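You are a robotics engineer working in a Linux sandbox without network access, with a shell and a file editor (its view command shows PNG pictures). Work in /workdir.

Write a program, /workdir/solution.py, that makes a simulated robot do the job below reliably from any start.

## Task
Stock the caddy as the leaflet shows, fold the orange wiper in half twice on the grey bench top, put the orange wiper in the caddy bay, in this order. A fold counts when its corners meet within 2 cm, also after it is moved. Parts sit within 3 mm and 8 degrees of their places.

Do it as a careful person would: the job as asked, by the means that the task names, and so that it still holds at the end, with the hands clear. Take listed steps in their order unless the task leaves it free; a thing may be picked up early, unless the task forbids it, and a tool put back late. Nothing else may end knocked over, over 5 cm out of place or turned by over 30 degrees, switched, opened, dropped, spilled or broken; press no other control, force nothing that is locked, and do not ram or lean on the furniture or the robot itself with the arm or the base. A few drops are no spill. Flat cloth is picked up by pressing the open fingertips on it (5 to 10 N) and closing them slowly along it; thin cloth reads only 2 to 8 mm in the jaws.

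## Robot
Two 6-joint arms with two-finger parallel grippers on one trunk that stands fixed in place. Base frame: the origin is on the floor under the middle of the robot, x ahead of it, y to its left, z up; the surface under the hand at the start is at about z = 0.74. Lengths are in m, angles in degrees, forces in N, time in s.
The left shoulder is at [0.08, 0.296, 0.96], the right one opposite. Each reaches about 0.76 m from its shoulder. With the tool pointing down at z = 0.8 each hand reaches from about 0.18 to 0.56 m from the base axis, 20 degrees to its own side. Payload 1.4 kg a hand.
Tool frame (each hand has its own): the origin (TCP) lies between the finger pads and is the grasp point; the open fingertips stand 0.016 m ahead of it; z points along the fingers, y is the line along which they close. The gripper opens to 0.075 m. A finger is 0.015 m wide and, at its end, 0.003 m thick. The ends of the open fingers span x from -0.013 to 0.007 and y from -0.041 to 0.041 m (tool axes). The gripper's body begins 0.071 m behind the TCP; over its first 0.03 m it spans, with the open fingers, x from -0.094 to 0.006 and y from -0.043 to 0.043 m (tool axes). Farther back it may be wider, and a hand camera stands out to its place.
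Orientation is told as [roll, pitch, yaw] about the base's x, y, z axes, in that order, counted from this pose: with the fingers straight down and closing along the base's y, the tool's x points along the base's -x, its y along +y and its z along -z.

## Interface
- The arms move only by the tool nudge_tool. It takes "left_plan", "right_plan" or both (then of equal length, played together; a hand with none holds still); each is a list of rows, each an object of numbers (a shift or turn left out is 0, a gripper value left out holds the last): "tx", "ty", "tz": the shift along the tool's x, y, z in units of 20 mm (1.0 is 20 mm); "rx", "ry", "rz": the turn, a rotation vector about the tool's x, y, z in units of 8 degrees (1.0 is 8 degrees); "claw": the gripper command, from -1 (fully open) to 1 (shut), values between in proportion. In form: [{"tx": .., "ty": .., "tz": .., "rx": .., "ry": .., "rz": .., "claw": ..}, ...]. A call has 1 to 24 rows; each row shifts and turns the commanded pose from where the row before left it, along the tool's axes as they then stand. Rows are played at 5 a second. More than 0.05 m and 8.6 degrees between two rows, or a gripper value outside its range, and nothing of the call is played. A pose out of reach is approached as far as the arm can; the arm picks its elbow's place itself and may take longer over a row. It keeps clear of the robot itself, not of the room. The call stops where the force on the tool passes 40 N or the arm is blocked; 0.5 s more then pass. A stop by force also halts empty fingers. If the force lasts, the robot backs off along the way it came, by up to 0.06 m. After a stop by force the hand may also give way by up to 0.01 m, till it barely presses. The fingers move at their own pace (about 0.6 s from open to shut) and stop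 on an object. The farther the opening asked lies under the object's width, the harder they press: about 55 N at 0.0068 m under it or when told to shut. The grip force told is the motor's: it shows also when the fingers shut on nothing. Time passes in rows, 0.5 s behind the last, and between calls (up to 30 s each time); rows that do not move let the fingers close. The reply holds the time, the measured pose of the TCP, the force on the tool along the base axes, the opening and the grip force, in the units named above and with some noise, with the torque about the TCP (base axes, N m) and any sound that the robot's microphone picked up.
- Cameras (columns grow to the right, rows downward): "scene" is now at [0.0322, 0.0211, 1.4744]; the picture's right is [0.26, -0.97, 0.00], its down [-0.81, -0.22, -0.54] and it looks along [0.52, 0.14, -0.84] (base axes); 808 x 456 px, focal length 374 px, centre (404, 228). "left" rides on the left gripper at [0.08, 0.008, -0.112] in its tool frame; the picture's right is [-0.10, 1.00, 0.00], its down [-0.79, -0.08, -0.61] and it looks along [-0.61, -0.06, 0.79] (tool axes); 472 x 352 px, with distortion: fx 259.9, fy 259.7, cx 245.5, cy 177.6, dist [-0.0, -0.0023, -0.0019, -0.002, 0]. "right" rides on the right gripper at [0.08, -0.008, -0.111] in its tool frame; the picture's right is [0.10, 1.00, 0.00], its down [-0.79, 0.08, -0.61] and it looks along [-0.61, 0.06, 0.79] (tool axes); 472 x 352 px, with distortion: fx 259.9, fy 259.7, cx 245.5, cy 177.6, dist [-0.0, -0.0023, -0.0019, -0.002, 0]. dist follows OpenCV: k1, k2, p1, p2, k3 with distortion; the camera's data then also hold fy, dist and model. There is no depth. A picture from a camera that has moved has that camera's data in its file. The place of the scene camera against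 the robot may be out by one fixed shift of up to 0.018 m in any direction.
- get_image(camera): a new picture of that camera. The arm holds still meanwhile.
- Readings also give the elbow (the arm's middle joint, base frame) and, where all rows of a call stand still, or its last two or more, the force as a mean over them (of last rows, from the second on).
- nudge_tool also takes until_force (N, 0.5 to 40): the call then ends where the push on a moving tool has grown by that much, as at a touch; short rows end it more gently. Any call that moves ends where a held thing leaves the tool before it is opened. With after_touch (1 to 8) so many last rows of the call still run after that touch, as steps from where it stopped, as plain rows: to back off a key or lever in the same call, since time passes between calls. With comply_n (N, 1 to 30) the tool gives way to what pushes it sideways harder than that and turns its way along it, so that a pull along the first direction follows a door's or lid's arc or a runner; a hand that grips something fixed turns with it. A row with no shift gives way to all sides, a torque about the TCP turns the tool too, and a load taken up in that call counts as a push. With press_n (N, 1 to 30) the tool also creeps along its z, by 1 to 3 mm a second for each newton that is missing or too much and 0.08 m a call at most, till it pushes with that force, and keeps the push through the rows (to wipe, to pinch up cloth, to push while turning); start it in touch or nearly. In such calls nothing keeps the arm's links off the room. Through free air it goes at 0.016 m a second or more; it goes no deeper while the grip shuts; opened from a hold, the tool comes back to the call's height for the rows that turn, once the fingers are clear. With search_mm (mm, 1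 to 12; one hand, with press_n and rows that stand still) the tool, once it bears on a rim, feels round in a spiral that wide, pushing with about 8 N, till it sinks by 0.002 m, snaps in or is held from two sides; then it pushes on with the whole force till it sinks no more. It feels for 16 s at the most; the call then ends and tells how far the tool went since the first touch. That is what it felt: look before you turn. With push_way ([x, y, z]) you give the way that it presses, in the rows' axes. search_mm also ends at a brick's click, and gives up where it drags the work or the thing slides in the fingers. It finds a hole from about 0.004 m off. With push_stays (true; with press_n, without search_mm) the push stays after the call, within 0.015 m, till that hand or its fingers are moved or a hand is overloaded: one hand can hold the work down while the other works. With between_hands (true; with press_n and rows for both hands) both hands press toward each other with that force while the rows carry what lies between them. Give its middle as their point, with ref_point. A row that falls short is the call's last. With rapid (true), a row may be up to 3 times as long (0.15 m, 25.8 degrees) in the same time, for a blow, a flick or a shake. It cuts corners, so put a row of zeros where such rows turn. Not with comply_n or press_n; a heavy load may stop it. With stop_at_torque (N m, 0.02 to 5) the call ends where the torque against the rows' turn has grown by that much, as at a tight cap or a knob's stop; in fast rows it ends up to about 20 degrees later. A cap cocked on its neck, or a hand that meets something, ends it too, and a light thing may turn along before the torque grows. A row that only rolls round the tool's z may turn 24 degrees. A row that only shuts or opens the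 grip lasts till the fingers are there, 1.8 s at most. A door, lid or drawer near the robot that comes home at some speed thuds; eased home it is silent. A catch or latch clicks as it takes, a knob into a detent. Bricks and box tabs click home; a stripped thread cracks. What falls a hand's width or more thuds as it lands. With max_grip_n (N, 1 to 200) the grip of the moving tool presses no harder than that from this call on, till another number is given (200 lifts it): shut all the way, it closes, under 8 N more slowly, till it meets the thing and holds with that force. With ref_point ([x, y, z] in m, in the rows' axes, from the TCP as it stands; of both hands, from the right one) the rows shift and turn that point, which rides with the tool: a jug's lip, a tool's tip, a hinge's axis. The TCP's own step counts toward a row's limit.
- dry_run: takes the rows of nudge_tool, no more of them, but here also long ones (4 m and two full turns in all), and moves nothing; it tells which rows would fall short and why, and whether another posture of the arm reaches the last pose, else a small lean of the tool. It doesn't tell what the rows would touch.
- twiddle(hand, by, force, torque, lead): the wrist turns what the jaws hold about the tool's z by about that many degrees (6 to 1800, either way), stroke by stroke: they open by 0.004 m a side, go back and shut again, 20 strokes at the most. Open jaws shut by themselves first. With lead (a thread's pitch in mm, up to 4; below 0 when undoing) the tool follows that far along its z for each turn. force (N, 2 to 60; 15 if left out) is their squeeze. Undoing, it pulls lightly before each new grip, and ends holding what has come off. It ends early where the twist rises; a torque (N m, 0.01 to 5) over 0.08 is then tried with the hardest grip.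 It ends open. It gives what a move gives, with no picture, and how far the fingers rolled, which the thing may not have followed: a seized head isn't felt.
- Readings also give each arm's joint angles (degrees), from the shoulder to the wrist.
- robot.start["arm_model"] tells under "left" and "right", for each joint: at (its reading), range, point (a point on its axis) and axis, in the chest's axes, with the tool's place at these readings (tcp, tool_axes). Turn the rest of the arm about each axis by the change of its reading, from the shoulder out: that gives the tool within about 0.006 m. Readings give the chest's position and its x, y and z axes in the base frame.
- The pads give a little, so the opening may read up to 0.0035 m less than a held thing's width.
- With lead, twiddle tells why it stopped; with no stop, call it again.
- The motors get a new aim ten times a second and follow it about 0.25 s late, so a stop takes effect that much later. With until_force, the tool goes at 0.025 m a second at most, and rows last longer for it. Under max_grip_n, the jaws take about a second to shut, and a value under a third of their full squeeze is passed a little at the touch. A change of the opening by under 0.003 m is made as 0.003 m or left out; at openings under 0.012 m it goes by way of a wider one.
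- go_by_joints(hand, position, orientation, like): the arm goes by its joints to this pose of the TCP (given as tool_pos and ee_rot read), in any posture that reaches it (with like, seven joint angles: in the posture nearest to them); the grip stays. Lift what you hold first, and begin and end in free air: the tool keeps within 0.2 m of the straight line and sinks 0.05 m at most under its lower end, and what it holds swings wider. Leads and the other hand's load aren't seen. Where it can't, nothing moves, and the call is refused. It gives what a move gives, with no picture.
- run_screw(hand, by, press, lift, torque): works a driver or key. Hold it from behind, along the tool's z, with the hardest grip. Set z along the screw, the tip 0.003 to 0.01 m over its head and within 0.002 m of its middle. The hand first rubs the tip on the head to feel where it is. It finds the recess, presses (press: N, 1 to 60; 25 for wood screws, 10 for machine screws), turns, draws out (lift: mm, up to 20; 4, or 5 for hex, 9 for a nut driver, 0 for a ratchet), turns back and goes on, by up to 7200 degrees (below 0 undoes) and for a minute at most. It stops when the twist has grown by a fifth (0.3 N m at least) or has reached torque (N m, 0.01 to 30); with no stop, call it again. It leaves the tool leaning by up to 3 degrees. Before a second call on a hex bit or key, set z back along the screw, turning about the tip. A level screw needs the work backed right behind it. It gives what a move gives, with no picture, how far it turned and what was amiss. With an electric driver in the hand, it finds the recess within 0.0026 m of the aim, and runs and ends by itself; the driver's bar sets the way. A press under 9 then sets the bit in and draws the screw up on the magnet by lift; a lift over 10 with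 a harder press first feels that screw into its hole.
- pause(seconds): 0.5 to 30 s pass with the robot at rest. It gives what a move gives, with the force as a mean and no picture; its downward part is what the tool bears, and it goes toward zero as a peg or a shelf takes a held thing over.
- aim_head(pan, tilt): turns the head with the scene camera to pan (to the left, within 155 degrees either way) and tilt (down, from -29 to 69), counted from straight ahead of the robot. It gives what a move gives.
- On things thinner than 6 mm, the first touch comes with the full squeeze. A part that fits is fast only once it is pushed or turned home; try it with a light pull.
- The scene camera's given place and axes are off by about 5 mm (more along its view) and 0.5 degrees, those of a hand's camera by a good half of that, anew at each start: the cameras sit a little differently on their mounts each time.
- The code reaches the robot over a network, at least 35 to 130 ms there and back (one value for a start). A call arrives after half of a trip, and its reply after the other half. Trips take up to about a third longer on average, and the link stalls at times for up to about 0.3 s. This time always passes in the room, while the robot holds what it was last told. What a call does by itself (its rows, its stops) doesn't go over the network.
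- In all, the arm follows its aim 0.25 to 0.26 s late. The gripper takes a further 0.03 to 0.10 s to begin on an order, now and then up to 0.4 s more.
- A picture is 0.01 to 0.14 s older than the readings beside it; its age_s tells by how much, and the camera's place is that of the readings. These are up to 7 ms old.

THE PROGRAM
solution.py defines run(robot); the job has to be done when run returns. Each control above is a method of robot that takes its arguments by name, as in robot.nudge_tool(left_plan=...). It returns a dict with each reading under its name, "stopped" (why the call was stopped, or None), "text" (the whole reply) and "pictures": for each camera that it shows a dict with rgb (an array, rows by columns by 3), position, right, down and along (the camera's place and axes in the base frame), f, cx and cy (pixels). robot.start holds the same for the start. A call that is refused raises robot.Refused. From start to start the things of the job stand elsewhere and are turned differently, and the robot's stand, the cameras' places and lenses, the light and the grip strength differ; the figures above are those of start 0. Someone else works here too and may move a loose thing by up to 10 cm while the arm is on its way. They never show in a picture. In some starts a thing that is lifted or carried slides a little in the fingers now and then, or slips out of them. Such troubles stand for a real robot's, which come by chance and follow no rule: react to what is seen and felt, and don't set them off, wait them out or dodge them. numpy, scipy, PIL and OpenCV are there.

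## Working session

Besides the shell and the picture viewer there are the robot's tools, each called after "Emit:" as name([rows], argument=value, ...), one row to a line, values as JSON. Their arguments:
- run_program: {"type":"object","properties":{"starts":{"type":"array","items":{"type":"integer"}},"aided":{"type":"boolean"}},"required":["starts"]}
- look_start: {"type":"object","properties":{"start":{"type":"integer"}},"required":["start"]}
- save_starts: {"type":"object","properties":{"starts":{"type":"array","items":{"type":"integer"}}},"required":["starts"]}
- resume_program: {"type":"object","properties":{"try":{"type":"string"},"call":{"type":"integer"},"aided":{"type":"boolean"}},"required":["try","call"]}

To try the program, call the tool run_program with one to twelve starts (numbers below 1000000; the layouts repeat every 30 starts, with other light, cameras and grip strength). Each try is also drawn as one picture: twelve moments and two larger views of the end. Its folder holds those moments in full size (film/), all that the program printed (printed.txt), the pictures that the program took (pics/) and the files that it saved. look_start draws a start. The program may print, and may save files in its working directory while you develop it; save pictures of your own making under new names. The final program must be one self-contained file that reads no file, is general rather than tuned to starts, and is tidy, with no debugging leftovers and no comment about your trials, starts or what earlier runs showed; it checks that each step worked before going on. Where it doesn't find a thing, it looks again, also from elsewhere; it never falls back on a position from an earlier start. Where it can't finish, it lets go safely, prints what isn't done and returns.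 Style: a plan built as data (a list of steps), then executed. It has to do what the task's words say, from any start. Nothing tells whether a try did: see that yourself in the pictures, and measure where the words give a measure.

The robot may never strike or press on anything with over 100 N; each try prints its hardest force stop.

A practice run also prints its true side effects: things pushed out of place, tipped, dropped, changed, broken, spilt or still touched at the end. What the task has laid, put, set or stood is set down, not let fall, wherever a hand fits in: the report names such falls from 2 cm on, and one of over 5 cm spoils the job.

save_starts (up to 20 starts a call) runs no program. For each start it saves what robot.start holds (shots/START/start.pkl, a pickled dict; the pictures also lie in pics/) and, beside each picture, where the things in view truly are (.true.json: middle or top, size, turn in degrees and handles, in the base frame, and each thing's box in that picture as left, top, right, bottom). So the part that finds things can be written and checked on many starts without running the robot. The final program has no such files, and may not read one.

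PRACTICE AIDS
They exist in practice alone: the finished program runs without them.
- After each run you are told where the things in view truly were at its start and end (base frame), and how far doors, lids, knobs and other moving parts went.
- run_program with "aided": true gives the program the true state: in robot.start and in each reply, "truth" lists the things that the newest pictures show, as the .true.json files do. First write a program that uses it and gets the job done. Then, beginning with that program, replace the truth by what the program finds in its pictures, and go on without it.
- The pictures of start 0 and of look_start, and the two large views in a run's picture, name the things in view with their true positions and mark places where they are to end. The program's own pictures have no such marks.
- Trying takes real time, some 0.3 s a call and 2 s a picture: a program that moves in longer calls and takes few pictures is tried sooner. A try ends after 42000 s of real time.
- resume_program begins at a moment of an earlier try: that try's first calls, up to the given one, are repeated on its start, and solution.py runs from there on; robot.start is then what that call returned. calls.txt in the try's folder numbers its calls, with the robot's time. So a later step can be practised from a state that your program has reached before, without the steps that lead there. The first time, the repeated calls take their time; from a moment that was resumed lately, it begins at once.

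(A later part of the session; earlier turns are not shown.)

View /tmp/tk.png

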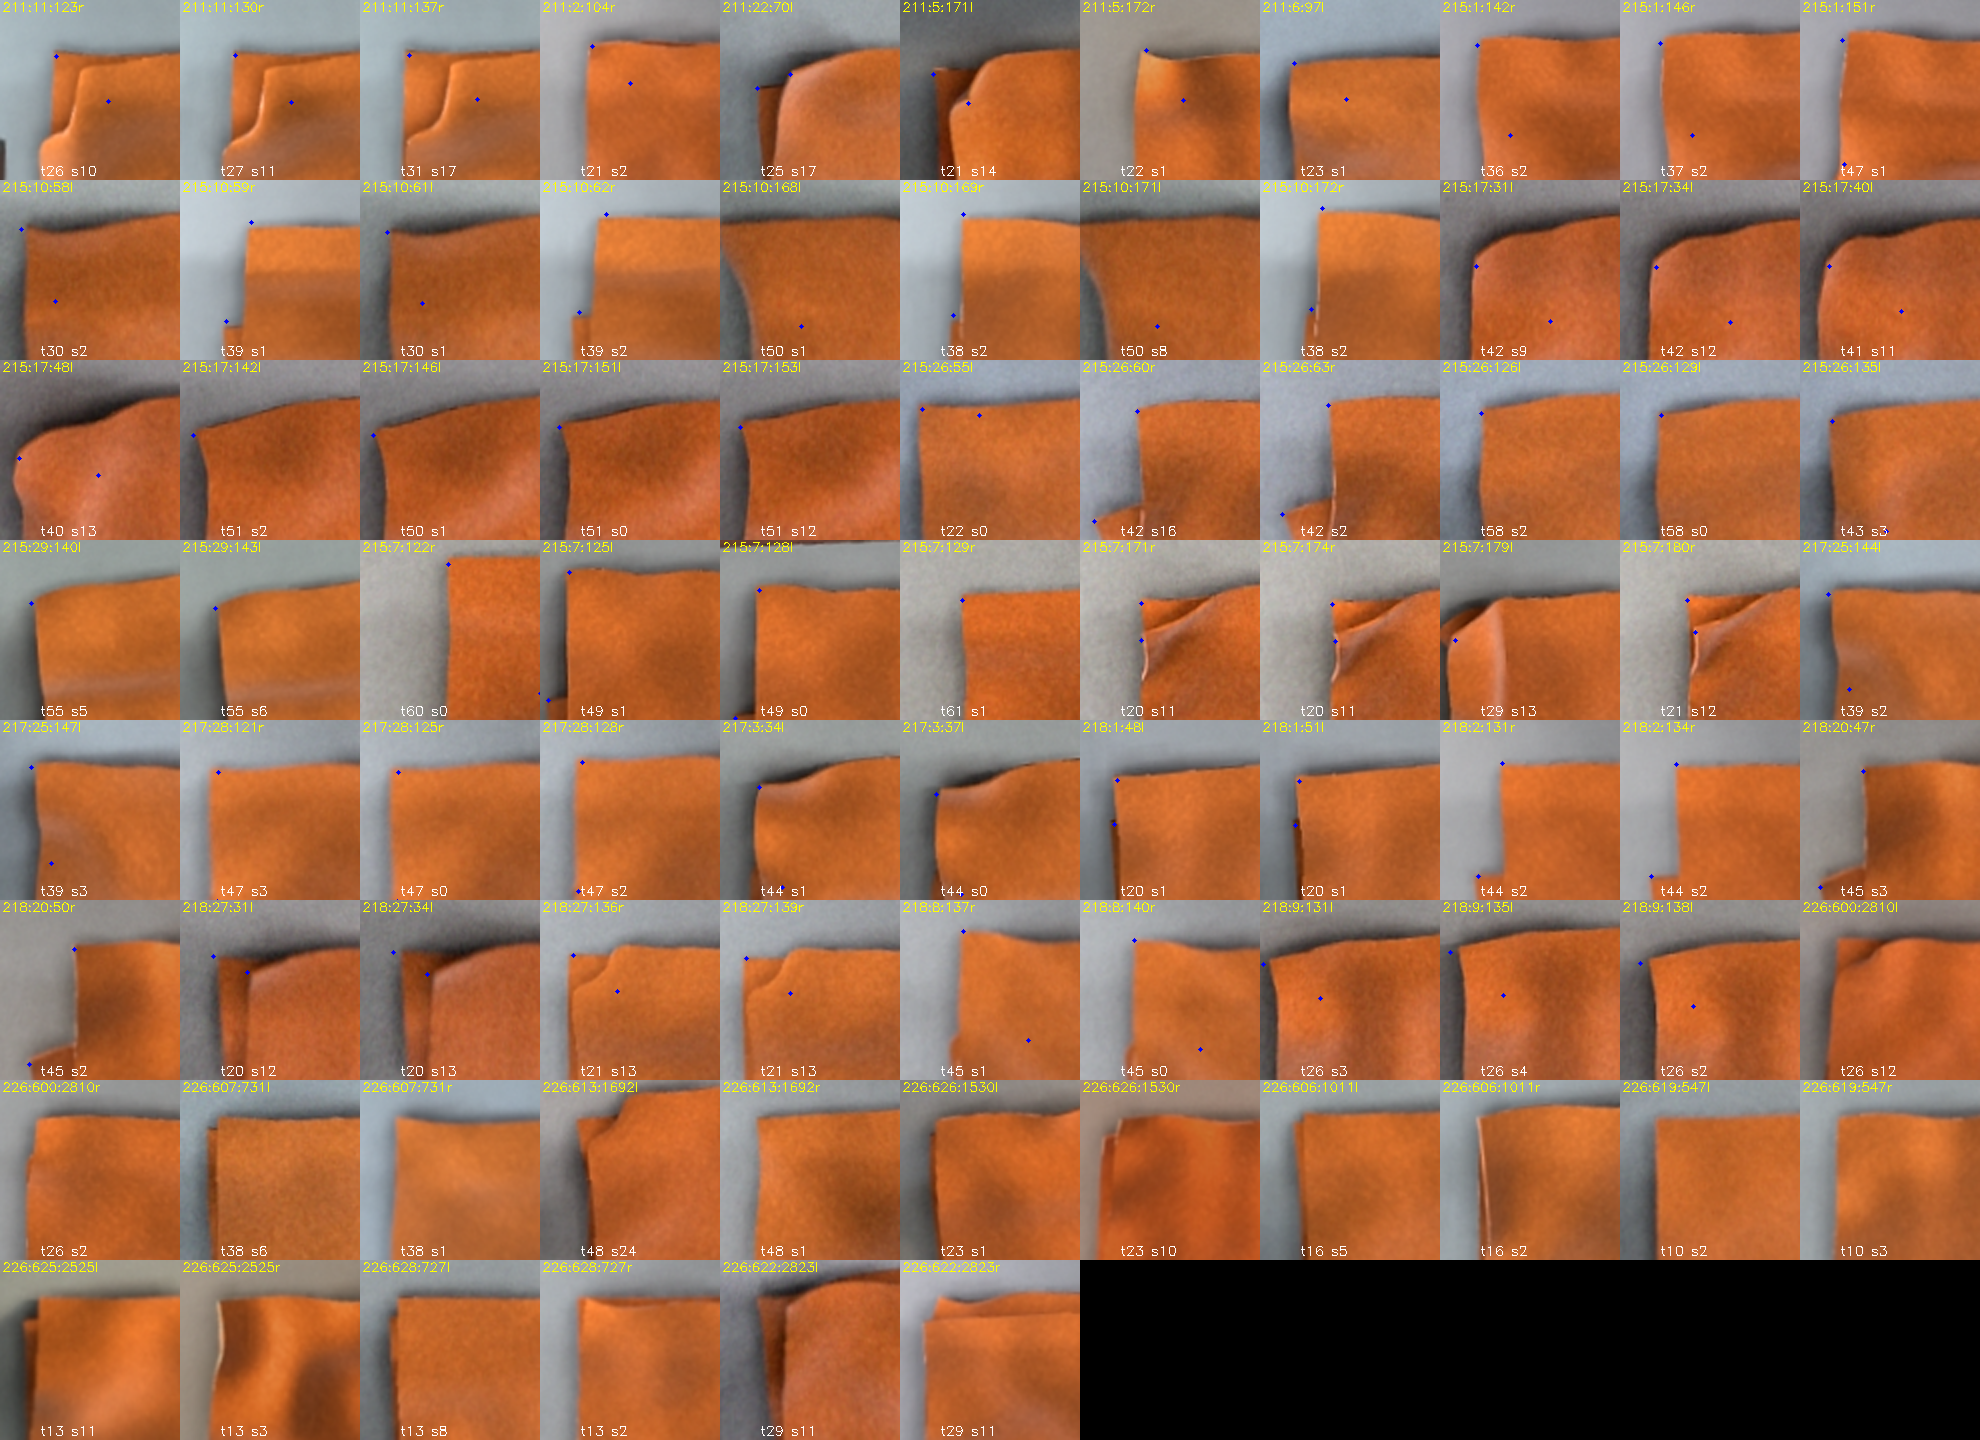

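```bash
cd /workdir/dev; cat > tk3.py <<'E'
import pickle,glob,numpy as np,cv2,os,re
from lib import *
from tkv import sheet
D=pickle.load(open('tk.pkl','rb')); off=PLY_CHART.points(0)[...,:2]
def tuck(d):
    cloth=d['cloth']; depth=ndimage.distance_transform_edt(cloth|d['hidden']); shade=np.log(d['rgb'][...,0]+20)
    rows,cols=(ndimage.gaussian_filter(shade,1.5,o)-ndimage.gaussian_filter(shade,3,o) for o in((1,0),(0,1)))
    rows,cols=(ndimage.gaussian_filter(shade,1.3,o) for o in((1,0),(0,1)))
    s=off.sum(-1); near=(depth>4.5)&cloth&(s<s[cloth].min()+0.035)
    m=np.minimum(rows,cols)[near]
    return float(np.sort(m)[-12])*100 if len(m)>12 else 0
for d in D: d['k']=tuck(d)
P=sorted([d for d in D if d['seen']<0.017 or d['name'][:3]=='226'],key=lambda d:-d['k'])
sheet(P[:66],'/tmp/tk.png','k')
print([(d['name'],round(d['k'],1)) for d in D if d['name'][:3]=='226'])
by={}
for d in D:
    if 'f' in d: by.setdefault(d['f'],[]).append(d)
rows=[]
for R in sorted({f.rsplit('/',1)[0] for f in by}):
    fs=sorted(glob.glob(R+'/s*_plies.pkl'),key=lambda f:int(re.findall(r's(\d+)_plies',f)[0])); L=[pickle.load(open(f,'rb')) for f in fs]
    for i,f in enumerate(fs[:-1]):
        if f in by and len(L[i+1]['views'])==1 and L[i+1]['all'] is not None:
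            j=i+1
            while j+1<len(L) and len(L[j+1]['views'])==1 and L[j+1]['all'] is not None: j+=1
            rows.append((round(1e3*max(d['seen'] for d in by[f])),round(max(d['k'] for d in by[f]),1),round(1e3*max(d['true'] for d in by[f])),L[j]['tag'],round(1e3*pdist(L[j]['all']).max()),round(1e3*max(pdist(s).max() for s in L[j]['seen'].values())),by[f][0]['name']))
print('seen1 k true1 lasttag trueEnd seenEnd')
for r in sorted(rows): print(*r)
E
python3 tk3.py
```

```text
[('226:600:2810l', 6.4), ('226:600:2810r', 0.5), ('226:607:731l', 1.0), ('226:607:731r', 0.4), ('226:613:1692l', 3.4), ('226:613:1692r', 0.5), ('226:626:1530l', 0.8), ('226:626:1530r', 2.1), ('226:606:1011l', 0.7), ('226:606:1011r', 0.7), ('226:619:547l', 0.4), ('226:619:547r', 0.9), ('226:625:2525l', 1.8), ('226:625:2525r', 2.9), ('226:628:727l', 0.7), ('226:628:727r', 0.3), ('226:622:2823l', 4.0), ('226:622:2823r', 0.8)]
seen1 k true1 lasttag trueEnd seenEnd
1 0.6 20 bay 13 7 218:1:51l
2 0.6 26 iron2 30 29 218:9:138l
2 0.7 39 iron2 67 15 215:10:61l
3 0.5 6 iron2 19 13 217:6:37l
3 0.5 39 iron2 37 30 217:25:147l
3 0.6 10 bay 60 41 218:2:156l
3 0.7 5 bay 24 11 217:13:58l
3 0.7 13 bay 28 28 217:22:122l
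3 0.9 43 bay 40 13 215:26:135l
3 1.1 16 iron2 31 50 218:4:101l
3 1.2 13 iron2 45 46 211:5:35l
3 2.0 3 iron2 24 8 217:17:167l
3 2.6 7 bay 29 22 211:10:27l
3 3.3 12 bay 20 12 211:8:84l
4 0.5 20 iron2 27 8 215:25:122l
4 0.6 3 iron2 39 5 217:6:96l
5 1.0 8 bay 38 41 218:14:58l
5 1.3 8 iron2 31 44 217:23:43l
5 5.7 45 iron2 43 69 218:8:139l
6 0.8 9 bay 31 10 215:3:119l
6 1.2 11 bay 25 9 217:24:37l
6 1.3 21 bay 23 17 211:2:103l
6 2.4 10 bay 15 7 215:20:72l
6 3.4 8 bay 25 16 211:6:43l
7 1.1 6 iron2 23 11 217:17:40l
7 2.8 16 bay 18 9 217:10:157l
8 0.6 6 iron2 40 28 211:8:152l
8 0.9 23 bay 24 29 211:6:97l
9 0.9 7 iron2 129 51 211:9:43l
9 1.1 8 bay 40 32 218:2:60l
9 1.7 8 bay 17 9 218:14:126l
10 1.0 13 iron2 33 8 217:22:68l
11 2.5 19 iron2 27 18 215:12:116l
11 3.1 18 bay 10 11 217:24:110l
12 0.8 12 iron2 36 26 217:6:162l
12 1.0 19 iron2 30 18 217:17:95l
12 1.2 17 bay 13 11 215:14:146l
12 9.4 15 iron2 32 25 218:4:40l
13 2.7 21 bay 25 20 218:27:138l
13 5.2 20 bay 25 20 218:27:34l
13 5.6 14 iron2 54 32 211:2:46l
14 0.7 13 iron2 31 1 217:25:43l
14 10.4 22 iron2 58 59 211:5:171l
16 1.1 44 iron2 44 33 217:3:37l
16 9.2 12 iron2 62 15 215:14:84l
17 3.1 31 iron2 58 23 211:11:136l
17 4.0 25 iron2 46 49 211:22:70l
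```

View /tmp/tk.png

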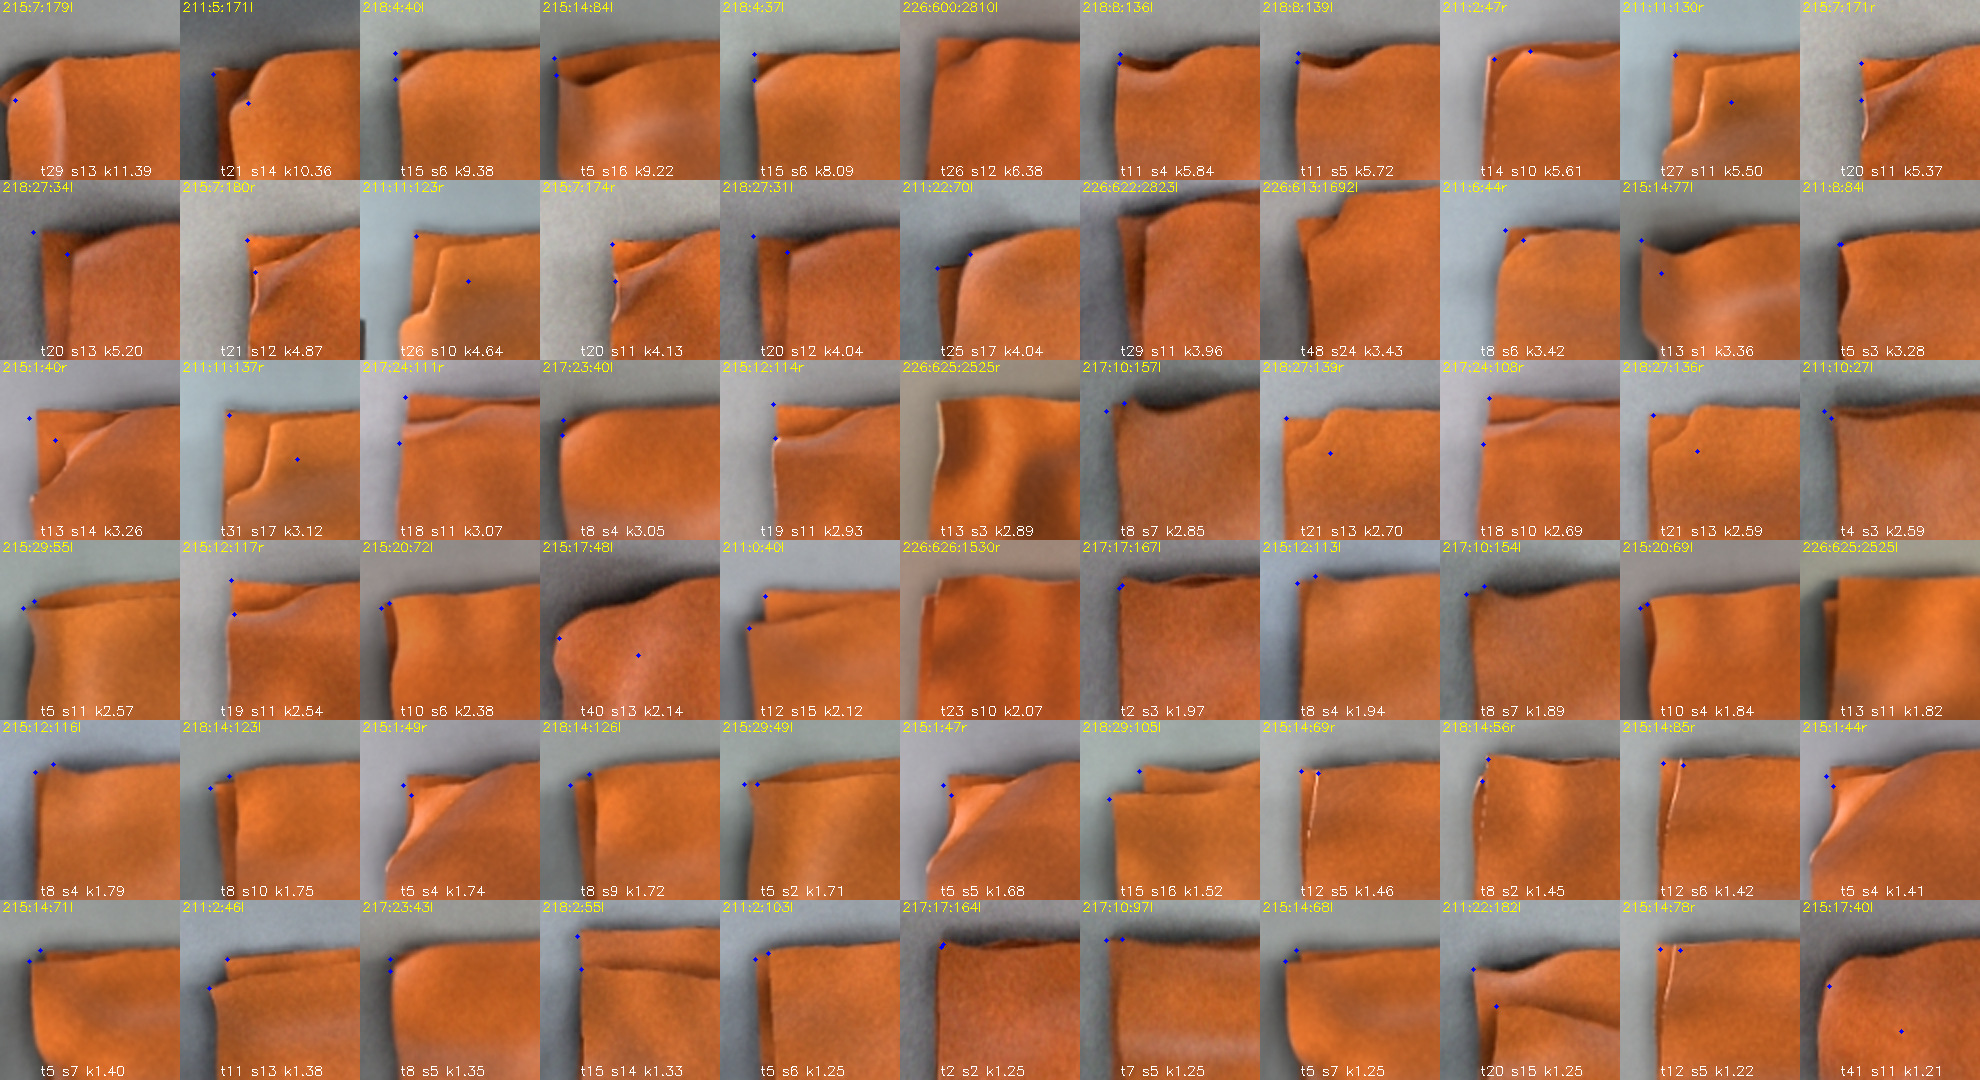

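```bash
cd /workdir/dev; sed "s/len(d\['views'\])!=2/len(d['views'])!=1/; s/hem.corners\[h\],hem.ways(h)/hem.corners['right'],hem.ways('right')/; s/\[:2\]\]$/[:4]]/; s/np.linalg.norm(two\[0\]-two\[1\])/pdist(two).max()/; s/tk.pkl/tq.pkl/" tk.py > tq.py; python3 tq.py; cat > tq2.py <<'E'
exec(open('tk3.py').read().split('for d in D: d[')[0].replace('tk.pkl','tq.pkl'))
import json
from PIL import Image
exec('def load'+open('tk2.py').read().split('def load')[1].split('for s,lab')[0])
for s,lab in [(600,26),(607,38),(613,48),(626,23),(606,16),(619,10),(625,13),(628,13)]:
    f=sorted(glob.glob(f'../runs/226_start{s}/pics/*_left.png'),key=lambda p:int(os.path.basename(p).split('_')[0]))[-1]
    v=load(f,'left'); o=Outline(v,z=BENCH_Z+0.009); P=o.points[o.sure]
    c=P[(P@level(225)).argmax()]; ways=Hem({'left':P[(P@level(135)).argmax()],'right':c}).ways('right')
    places=c+off@ways; pixels,hidden=v.project(places),cover(v,grow=3,arms=False)(places)
    cloth=largest_patch(ndimage.binary_fill_holes(v.sample(pixels,blurred(wiper_cover(v),0.5))>0.5)&~hidden)
    print(s,lab,round(tuck(dict(cloth=cloth,hidden=hidden,rgb=v.sample(pixels))),1))
P=[d for d in D if d['seen']<0.019]
for d in P: d['k']=tuck(d)
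for lo,hi in[(0,1),(1,2),(2,3.2),(3.2,5),(5,8),(8,99)]:
    Q=[d['true'] for d in P if lo<=d['k']<hi]; print(lo,hi,'n',len(Q),'good',sum(t<0.02 for t in Q))
E
python3 tq2.py; grep -n "sight_plies\|ply_corners\|corners_meet\|\.covered" src/*.py
```

```text
160 72 [ 0  2 13 27 14 13  3]
600 26 4.4
607 38 2.7
613 48 1.6
626 23 2.4
606 16 1.0
619 10 1.3
625 13 2.4
628 13 0.8
0 1 n 36 good 18
1 2 n 24 good 12
2 3.2 n 16 good 12
3.2 5 n 6 good 3
5 8 n 2 good 1
8 99 n 0 good 0
src/60_wiper.py:170:def ply_corners(view, corner, ways):
src/64_spreading.py:169:    room.trailed, room.covered, goes = None, [], room.goes
src/66_folding.py:232:def sight_plies(rig, room, outline):
src/66_folding.py:237:        found |= {hand: ply_corners(rig.look(hand), hem.corners[corners[hand]], hem.ways(corners[hand])) for hand in holds}
src/66_folding.py:239:    return {hand: np.array([*points, *(each for each in room.covered if cdist([each], points).min() < 0.035)]) for hand, points in found.items()}
src/66_folding.py:264:        for hand, (top, *others) in sight_plies(rig, room, outline).items():
src/66_folding.py:287:def corners_meet(rig, room, outline, within):
src/66_folding.py:288:    return all(pdist(points).max() < within for points in sight_plies(rig, room, outline).values())
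src/66_folding.py:294:    return is_neat and corners_meet(rig, room, outline, 0.017)
src/66_folding.py:306:    return is_neat and corners_meet(rig, room, outline, 0.019)
src/66_folding.py:376:    room.covered = [goal.corners["left"]]
src/66_folding.py:384:    crease, room.covered = side_edge(top_outline(room, outline), "left"), []
```

```bash
cd /workdir/dev; cp ../solution.py /tmp/solution_226.py; cat > /tmp/edit.py <<'E'
import sys; sys.path.insert(0,'.')
from ed import *
sub(R,'{False: 13300, True: 14400}','{False: 30000, True: 34000}')
sub(W,'''# The steps in shade that mark a ply's edge, where it is straight and where it is wavy.
STRAIGHT_STEP, WAVY_STEP = 0.008, 0.018
''','''# The steps in shade that mark a ply's edge where it is straight, where it is wavy, and where it is curled under.
STRAIGHT_STEP, WAVY_STEP, CURL_STEP = 0.008, 0.018, 0.032
''')
between(W,'def ply_corners(view, corner, ways):',None,'''class CloseUp:
    """What a view shows around a corner of the folded wiper; ways are the directions of the two edges from that corner."""

    def __init__(self, view, corner, ways):
        self.offsets = PLY_CHART.points(0)[..., :2]
        self.places = corner + self.offsets @ ways
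        pixels, self.hidden = view.project(self.places), cover(view, grow=3, arms=False)(self.places)
        self.cloth = largest_patch(ndimage.binary_fill_holes(view.sample(pixels, blurred(wiper_cover(view), 0.5)) > 0.5) & ~self.hidden)
        if self.cloth.sum() < 1500:
            raise Trouble("the wiper's corner is not seen")
        self.depth = ndimage.distance_transform_edt(self.cloth | self.hidden)
        self.shade = np.log(view.sample(pixels)[..., 0] + 20)

    @property
    def ply_corners(self):
        """The top ply's corner, and the outline's tips toward either edge.

        The top ply's edges run along the outline, or within it as sharp steps from shade to light;
        of several such corners it is the innermost.
        """
        runs = []
        for turned in (np.asarray, np.transpose):
            depth, within = turned(self.depth), ply_marks(turned(self.shade)) - UNMARKED
            on_rim = ON_RIM - 0.02 * (depth - 1)
            runs.append(turned(best_runs(np.select([turned(self.hidden), depth > 3.5, depth > 0], [0, within, on_rim], -1))))
        scores = np.sum(runs, 0)
        is_corner = (scores == ndimage.maximum_filter(scores, 9)) & (np.min(runs, 0) > 4.5)
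        scores += is_corner * 1000 * np.minimum(self.offsets.sum(-1) + 0.06, 0.1)
        tips = [(self.offsets[self.cloth] @ shares).argmin() for shares in ([1, 0.4], [0.4, 1])]
        return self.places[self.cloth][[scores[self.cloth].argmax(), *tips]]

    @property
    def is_curled(self):
        """Whether a step in shade cuts across the corner, as it does where the top ply's tip is curled under."""
        inward = self.offsets.sum(-1)
        near = self.cloth & (self.depth > 4.5) & (inward < inward[self.cloth].min() + 0.035)
        steps = np.minimum(*(ndimage.gaussian_filter(self.shade, 1.3, order) for order in ((1, 0), (0, 1))))
        return np.count_nonzero(steps[near] > CURL_STEP) >= 12
''')
between(F,'def sight_plies(','def draw_up(','''def sight_plies(rig, room, outline):
    """A close-up of each place where the folded cloth's corners lie, by the hand that has taken it."""
    (hem, corners), found = corners_to_mind(room, outline), {}
    for holds in in_turns(rig, room, {hand: corner_stands(hem, corner) for hand, corner in corners.items()}):
        hover_over(rig, room, holds, 0.045, FULL_OPENING)
        found |= {hand: CloseUp(rig.look(hand), hem.corners[corners[hand]], hem.ways(corners[hand])) for hand in holds}
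    dbg_plies(hem, {hand: each.ply_corners for hand, each in found.items()}, outline)  #dbg
    return found


def known_corners(room, close_up):
    """The top ply's corner and the outline's tips in a close-up, and the covered corner if it is known."""
    points = close_up.ply_corners
    return np.array([*points, *(each for each in room.covered if cdist([each], points).min() < 0.035)])


''')
sub(F,'''        for hand, (top, *others) in sight_plies(rig, room, outline).items():
            ways = hem.ways(corners[hand])
''','''        for hand, close_up in sight_plies(rig, room, outline).items():
            (top, *others), ways = known_corners(room, close_up), hem.ways(corners[hand])
''')
between(F,'def corners_meet(','def overhangs(','''def corners_meet(room, close_up, within):
    return pdist(known_corners(room, close_up)).max() < within


def halves_match(rig, room, outline):
    """Whether the corners meet and lie flat, and the folded cloth is not so deep that its top ply must hide the other one's corners."""
    is_neat = lies_halved(rig, room, outline, 0.02) and max(side_edge(outline, hand).length for hand in SIDE) < HALF_SIDE + 0.0075
    return is_neat and all(corners_meet(room, each, 0.013) and not each.is_curled for each in sight_plies(rig, room, outline).values())


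''')
sub(F,'    return is_neat and corners_meet(rig, room, outline, 0.019)','    return is_neat and all(corners_meet(room, each, 0.019) for each in sight_plies(rig, room, outline).values())')
E
tail -c 200 src/60_wiper.py | cat -A | tail -4; python3 /tmp/edit.py && python3 build.py final && python3 un.py; diff /tmp/solution_226.py ../solution.py; sed -n 1,30p build.py
```

```text
    tips = [(offsets[cloth] @ shares).argmin() for shares in ([1, 0.4], [0.4, 1])]$
    return places[cloth][[scores[cloth].argmax(), *tips]]$
$
$
unused globals []
2996 lines; longest 155 []
2021,2022c2021,2022
< # The steps in shade that mark a ply's edge, where it is straight and where it is wavy.
< STRAIGHT_STEP, WAVY_STEP = 0.008, 0.018
---
> # The steps in shade that mark a ply's edge where it is straight, where it is wavy, and where it is curled under.
> STRAIGHT_STEP, WAVY_STEP, CURL_STEP = 0.008, 0.018, 0.032
2051,2052c2051,2052
< def ply_corners(view, corner, ways):
<     """The top ply's corner near a corner of the folded wiper, and the outline's tips toward either edge.
---
> class CloseUp:
>     """What a view shows around a corner of the folded wiper; ways are the directions of the two edges from that corner."""
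2054,2072c2054,2066
<     ways are the directions of the two edges from that corner. The top ply's edges run
<     along the outline, or within it as sharp steps from shade to light; of several such corners it is the innermost.
<     """
<     offsets = PLY_CHART.points(0)[..., :2]
<     places = corner + offsets @ ways
<     pixels, hidden = view.project(places), cover(view, grow=3, arms=False)(places)
<     cloth = largest_patch(ndimage.binary_fill_holes(view.sample(pixels, blurred(wiper_cover(view), 0.5)) > 0.5) & ~hidden)
<     if cloth.sum() < 1500:
<         raise Trouble("the wiper's corner is not seen")
<     depth, shade = ndimage.distance_transform_edt(cloth | hidden), np.log(view.sample(pixels)[..., 0] + 20)
<     runs = []
<     for turned in (np.asarray, np.transpose):
<         within, on_rim = ply_marks(turned(shade)) - UNMARKED, ON_RIM - 0.02 * (turned(depth) - 1)
<         runs.append(turned(best_runs(np.select([turned(hidden), turned(depth) > 3.5, turned(depth) > 0], [0, within, on_rim], -1))))
<     scores = np.sum(runs, 0)
<     is_corner = (scores == ndimage.maximum_filter(scores, 9)) & (np.min(runs, 0) > 4.5)
<     scores += is_corner * 1000 * np.minimum(offsets.sum(-1) + 0.06, 0.08)
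<     tips = [(offsets[cloth] @ shares).argmin() for shares in ([1, 0.4], [0.4, 1])]
<     return places[cloth][[scores[cloth].argmax(), *tips]]
---
>     def __init__(self, view, corner, ways):
>         self.offsets = PLY_CHART.points(0)[..., :2]
>         self.places = corner + self.offsets @ ways
>         pixels, self.hidden = view.project(self.places), cover(view, grow=3, arms=False)(self.places)
>         self.cloth = largest_patch(ndimage.binary_fill_holes(view.sample(pixels, blurred(wiper_cover(view), 0.5)) > 0.5) & ~self.hidden)
>         if self.cloth.sum() < 1500:
>             raise Trouble("the wiper's corner is not seen")
>         self.depth = ndimage.distance_transform_edt(self.cloth | self.hidden)
>         self.shade = np.log(view.sample(pixels)[..., 0] + 20)
> 
>     @property
>     def ply_corners(self):
>         """The top ply's corner, and the outline's tips toward either edge.
2073a2068,2080
>         The top ply's edges run along the outline, or within it as sharp steps from shade to light;
>         of several such corners it is the innermost.
>         """
>         runs = []
>         for turned in (np.asarray, np.transpose):
>             depth, within = turned(self.depth), ply_marks(turned(self.shade)) - UNMARKED
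>             on_rim = ON_RIM - 0.02 * (depth - 1)
>             runs.append(turned(best_runs(np.select([turned(self.hidden), depth > 3.5, depth > 0], [0, within, on_rim], -1))))
>         scores = np.sum(runs, 0)
>         is_corner = (scores == ndimage.maximum_filter(scores, 9)) & (np.min(runs, 0) > 4.5)
>         scores += is_corner * 1000 * np.minimum(self.offsets.sum(-1) + 0.06, 0.1)
>         tips = [(self.offsets[self.cloth] @ shares).argmin() for shares in ([1, 0.4], [0.4, 1])]
>         return self.places[self.cloth][[scores[self.cloth].argmax(), *tips]]
2074a2082,2088
>     @property
>     def is_curled(self):
>         """Whether a step in shade cuts across the corner, as it does where the top ply's tip is curled under."""
>         inward = self.offsets.sum(-1)
>         near = self.cloth & (self.depth > 4.5) & (inward < inward[self.cloth].min() + 0.035)
>         steps = np.minimum(*(ndimage.gaussian_filter(self.shade, 1.3, order) for order in ((1, 0), (0, 1))))
>         return np.count_nonzero(steps[near] > CURL_STEP) >= 12
2705c2719
<     """Where the folded cloth's corners lie: the top ply's corner and the outline's tips from close by, and the covered one if known."""
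---
>     """A close-up of each place where the folded cloth's corners lie, by the hand that has taken it."""
2709,2710c2723,2730
<         found |= {hand: ply_corners(rig.look(hand), hem.corners[corners[hand]], hem.ways(corners[hand])) for hand in holds}
<     return {hand: np.array([*points, *(each for each in room.covered if cdist([each], points).min() < 0.035)]) for hand, points in found.items()}
---
>         found |= {hand: CloseUp(rig.look(hand), hem.corners[corners[hand]], hem.ways(corners[hand])) for hand in holds}
>     return found
> 
> 
> def known_corners(room, close_up):
>     """The top ply's corner and the outline's tips in a close-up, and the covered corner if it is known."""
>     points = close_up.ply_corners
>     return np.array([*points, *(each for each in room.covered if cdist([each], points).min() < 0.035)])
2735,2736c2755,2756
<         for hand, (top, *others) in sight_plies(rig, room, outline).items():
<             ways = hem.ways(corners[hand])
---
>         for hand, close_up in sight_plies(rig, room, outline).items():
>             (top, *others), ways = known_corners(room, close_up), hem.ways(corners[hand])
2758,2759c2778,2779
< def corners_meet(rig, room, outline, within):
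<     return all(pdist(points).max() < within for points in sight_plies(rig, room, outline).values())
---
> def corners_meet(room, close_up, within):
>     return pdist(known_corners(room, close_up)).max() < within
2763c2783
<     """Whether the corners meet, and the folded cloth is not so deep that its top ply must hide the other one's corners."""
---
>     """Whether the corners meet and lie flat, and the folded cloth is not so deep that its top ply must hide the other one's corners."""
2765c2785
<     return is_neat and corners_meet(rig, room, outline, 0.017)
---
>     return is_neat and all(corners_meet(room, each, 0.013) and not each.is_curled for each in sight_plies(rig, room, outline).values())
2776c2796
<     return is_neat and corners_meet(rig, room, outline, 0.019)
---
>     return is_neat and all(corners_meet(room, each, 0.019) for each in sight_plies(rig, room, outline).values())
2867c2887
< PATIENCE = {False: 13300, True: 14400}
---
> PATIENCE = {False: 30000, True: 34000}
#!/usr/bin/env python3
"""build.py [exp.py|dev|final] [start to use when resuming] : solution.py from src/ (+ dbg + experiment); also lib.py for offline use"""
import sys,glob,os,re,pickle
import numpy as np
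os.chdir(os.path.dirname(os.path.abspath(__file__)))
src=''.join(open(f).read() for f in sorted(glob.glob('src/*.py')))
cal=pickle.load(open('calcache.pkl','rb')) if os.path.exists('calcache.pkl') else {}
L=lambda a:np.round(a,6).tolist()
for f in sorted(glob.glob('../runs/*/s*_cal.pkl')):
    c=pickle.load(open(f,'rb'))
    if int(f.split('/')[2].split('_')[0])<=136:
        for a,b in c['arms'].values():
            if len(a)==12: a[8]-=0.001
    if c.get('sig') and len(c['arms']['left'][0])==12: cal[c['sig']]=dict(start=int(f.split('/')[2].split('start')[1]),caddy=L(c['caddy']),scene=L(c['scene']),arms={h:(L(a),L(b)) for h,(a,b) in c['arms'].items()})
pickle.dump(cal,open('calcache.pkl','wb'))
use=[s for s,c in cal.items() if len(sys.argv)>2 and c['start']==int(sys.argv[2])]
d=open('dbg.py').read()+f'\n_CAL={cal!r}\n_USE={use[0] if use else None}\n'
open('lib.py','w').write(src+'\n'+d+'\n_D.on=False\n')
if len(sys.argv)>1:
    if sys.argv[1]=='final':
        out=''.join(l for l in src.splitlines(True) if not l.rstrip().endswith('#dbg')).rstrip()+'\n'
    else:
        out=src+'\n'+d+'\n'+(open(sys.argv[1]).read() if sys.argv[1]!='dev' else '')+'\n_run=run\ndef run(robot):\n    try: _run(Rec(robot))\n    except Exception:\n        import traceback; dbg(traceback.format_exc()[-900:])\n'
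    compile(out,'solution.py','exec'); open('../solution.py','w').write(out)
```

```bash
cd /workdir/dev; cat > /tmp/mock.py <<'E'
import sys,glob,pickle,importlib.util,types,numpy as np,collections
sys.dont_write_bytecode=True; sys.path.insert(0,'.')
import lib; lib.dbg=lambda *a:None
from scipy.spatial.distance import pdist
from multiprocessing import Pool
def mod(n,p):
    s=importlib.util.spec_from_file_location(n,p); m=importlib.util.module_from_spec(s); sys.modules[n]=m; s.loader.exec_module(m); return m
OLD,NEW=mod('old','/tmp/solution_226.py'),mod('new','/workdir/solution.py')
def one(f):
    d=pickle.load(open(f,'rb')); R=f.rsplit('/',1)[0]
    if d['all'] is None or 'scene' not in d: return
    get=lambda n:lib.load_view(glob.glob(f'{R}/v{n:03d}_*.pkl')[0])
    views={h:get(n) for h,n in d['views'].items()}; scene=get(d['scene']); two=len(views)==2; out=[]
    rig=types.SimpleNamespace(look=views.get); room=types.SimpleNamespace(covered=[],floor=lambda p:d['hem']['left'][2]-0.003)
    o=NEW.Outline(scene)
    for M in(OLD,NEW):
        calls=[]
        M.in_turns=lambda rig,room,p:[p]; M.hover_over=lambda *a:None; M.work_fingers=lambda rig,room,p,a,b:calls.append(a>b)
        M.corners_to_mind=lambda room,o,M=M:(M.Hem(d['hem']),{h:h if two else 'right' for h in views})
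        M.smooth_corners(rig,room,o)
        out+=[bool((M.halves_match if two else M.quarters_match)(rig,room,o)),sum(calls)]
    c=np.array(d['all']); true=max(np.sort(np.linalg.norm(c-p,axis=1))[1] for p in c) if two else pdist(c).max()
    return ('half' if two else 'stack','good' if true<0.02 else 'bad',*out)
Rs=[r for r in Pool(2).map(one,sorted(glob.glob('../runs/21?_*/s*_plies.pkl'))) if r]
for k in sorted({r[:2] for r in Rs}):
    Q=[r for r in Rs if r[:2]==k]; print(k,'n',len(Q),'passed old',sum(r[2] for r in Q),'new',sum(r[4] for r in Q),'draw-ups differ',sum(r[3]!=r[5] for r in Q))
E
time timeout 400 python3 /tmp/mock.py
cat > /tmp/mock2.py <<'E'
import sys,glob,os,json,numpy as np; sys.dont_write_bytecode=True; sys.path.insert(0,'/workdir')
from solution import *
from PIL import Image
exec('def load'+open('tk2.py').read().split('def load')[1].split('for s,lab')[0])
for s,lab in [(600,26),(607,38),(613,48),(622,29),(626,23),(606,16),(619,10),(625,13),(628,13)]:
    fs={int(os.path.basename(p).split('_')[0]):p for p in glob.glob(f'../runs/226_start{s}/pics/*.png')}
    n=max(n for n in fs if 'left' in fs[n] and 'right' in fs.get(n+1,'')); out=[]
    for h,f in (('left',fs[n]),('right',fs[n+1])):
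        v=load(f,h); o=Outline(v,z=BENCH_Z+0.004); P=o.points[o.sure]
        c=CloseUp(v,P[(P@level(180-45*SIDE[h])).argmax()],np.array([level(0),level(-90*SIDE[h])])); out.append((round(1e3*pdist(c.ply_corners).max()),bool(c.is_curled)))
    print(s,'end',lab,out)
E
python3 /tmp/mock2.py; cd ..; grep -nE "dbg|open\(|pickle|truth|imwrite|\.save|trial|start [0-9]" solution.py; head -30 solution.py
```

```text
('half', 'bad') n 79 passed old 31 new 17 draw-ups differ 0
('half', 'good') n 82 passed old 65 new 53 draw-ups differ 1
('stack', 'bad') n 112 passed old 24 new 22 draw-ups differ 4
('stack', 'good') n 48 passed old 37 new 36 draw-ups differ 3
600 end 26 [(12, True), (2, False)]
607 end 38 [(6, False), (1, False)]
613 end 48 [(24, True), (1, False)]
622 end 29 [(11, True), (11, False)]
626 end 23 [(1, False), (10, False)]
606 end 16 [(5, False), (2, False)]
619 end 10 [(2, False), (3, False)]
625 end 13 [(11, False), (3, False)]
628 end 13 [(8, False), (2, False)]
759:            trial = camera @ small_motion(np.r_[sight * nearer, unit(sight) * turn])
760:            pixels = np.round(view.project(points, trial)).astype(int)
768:                best = (votes.max(), trial, pixels + [u - reach, v - reach])
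825:        def misses(trial):
826:            pixels = view.project(points[found], camera @ small_motion(trial))
827:            return np.r_[((pixels - seen[found]) * normals[found]).sum(1), trial * trust]
"""Stock the press care caddy, fold the orange wiper twice and lay it in the caddy's bay.

Lengths are in metres and angles in degrees unless a name says otherwise. A pose is a
4 x 4 matrix in the base frame. The arms' readings are some degrees off, so the program
first fits their errors to pictures of the caddy's deck and then works in corrected poses.
"""

from collections import Counter
from collections.abc import Callable
from contextlib import suppress
from dataclasses import dataclass, field, replace
from functools import cached_property, lru_cache, partial
from itertools import permutations, product, repeat
from time import monotonic

import cv2
import numpy as np
from scipy import ndimage
from scipy.optimize import least_squares
from scipy.spatial.distance import cdist, pdist
from scipy.spatial.transform import Rotation

BENCH_Z, HEAD_TILT = 0.74, 57
UP = np.array([0.0, 0.0, 1.0])


class Trouble(Exception):
    """A step could not be done."""


real	1m27.320s
user	2m44.053s
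sys	0m7.646s
```

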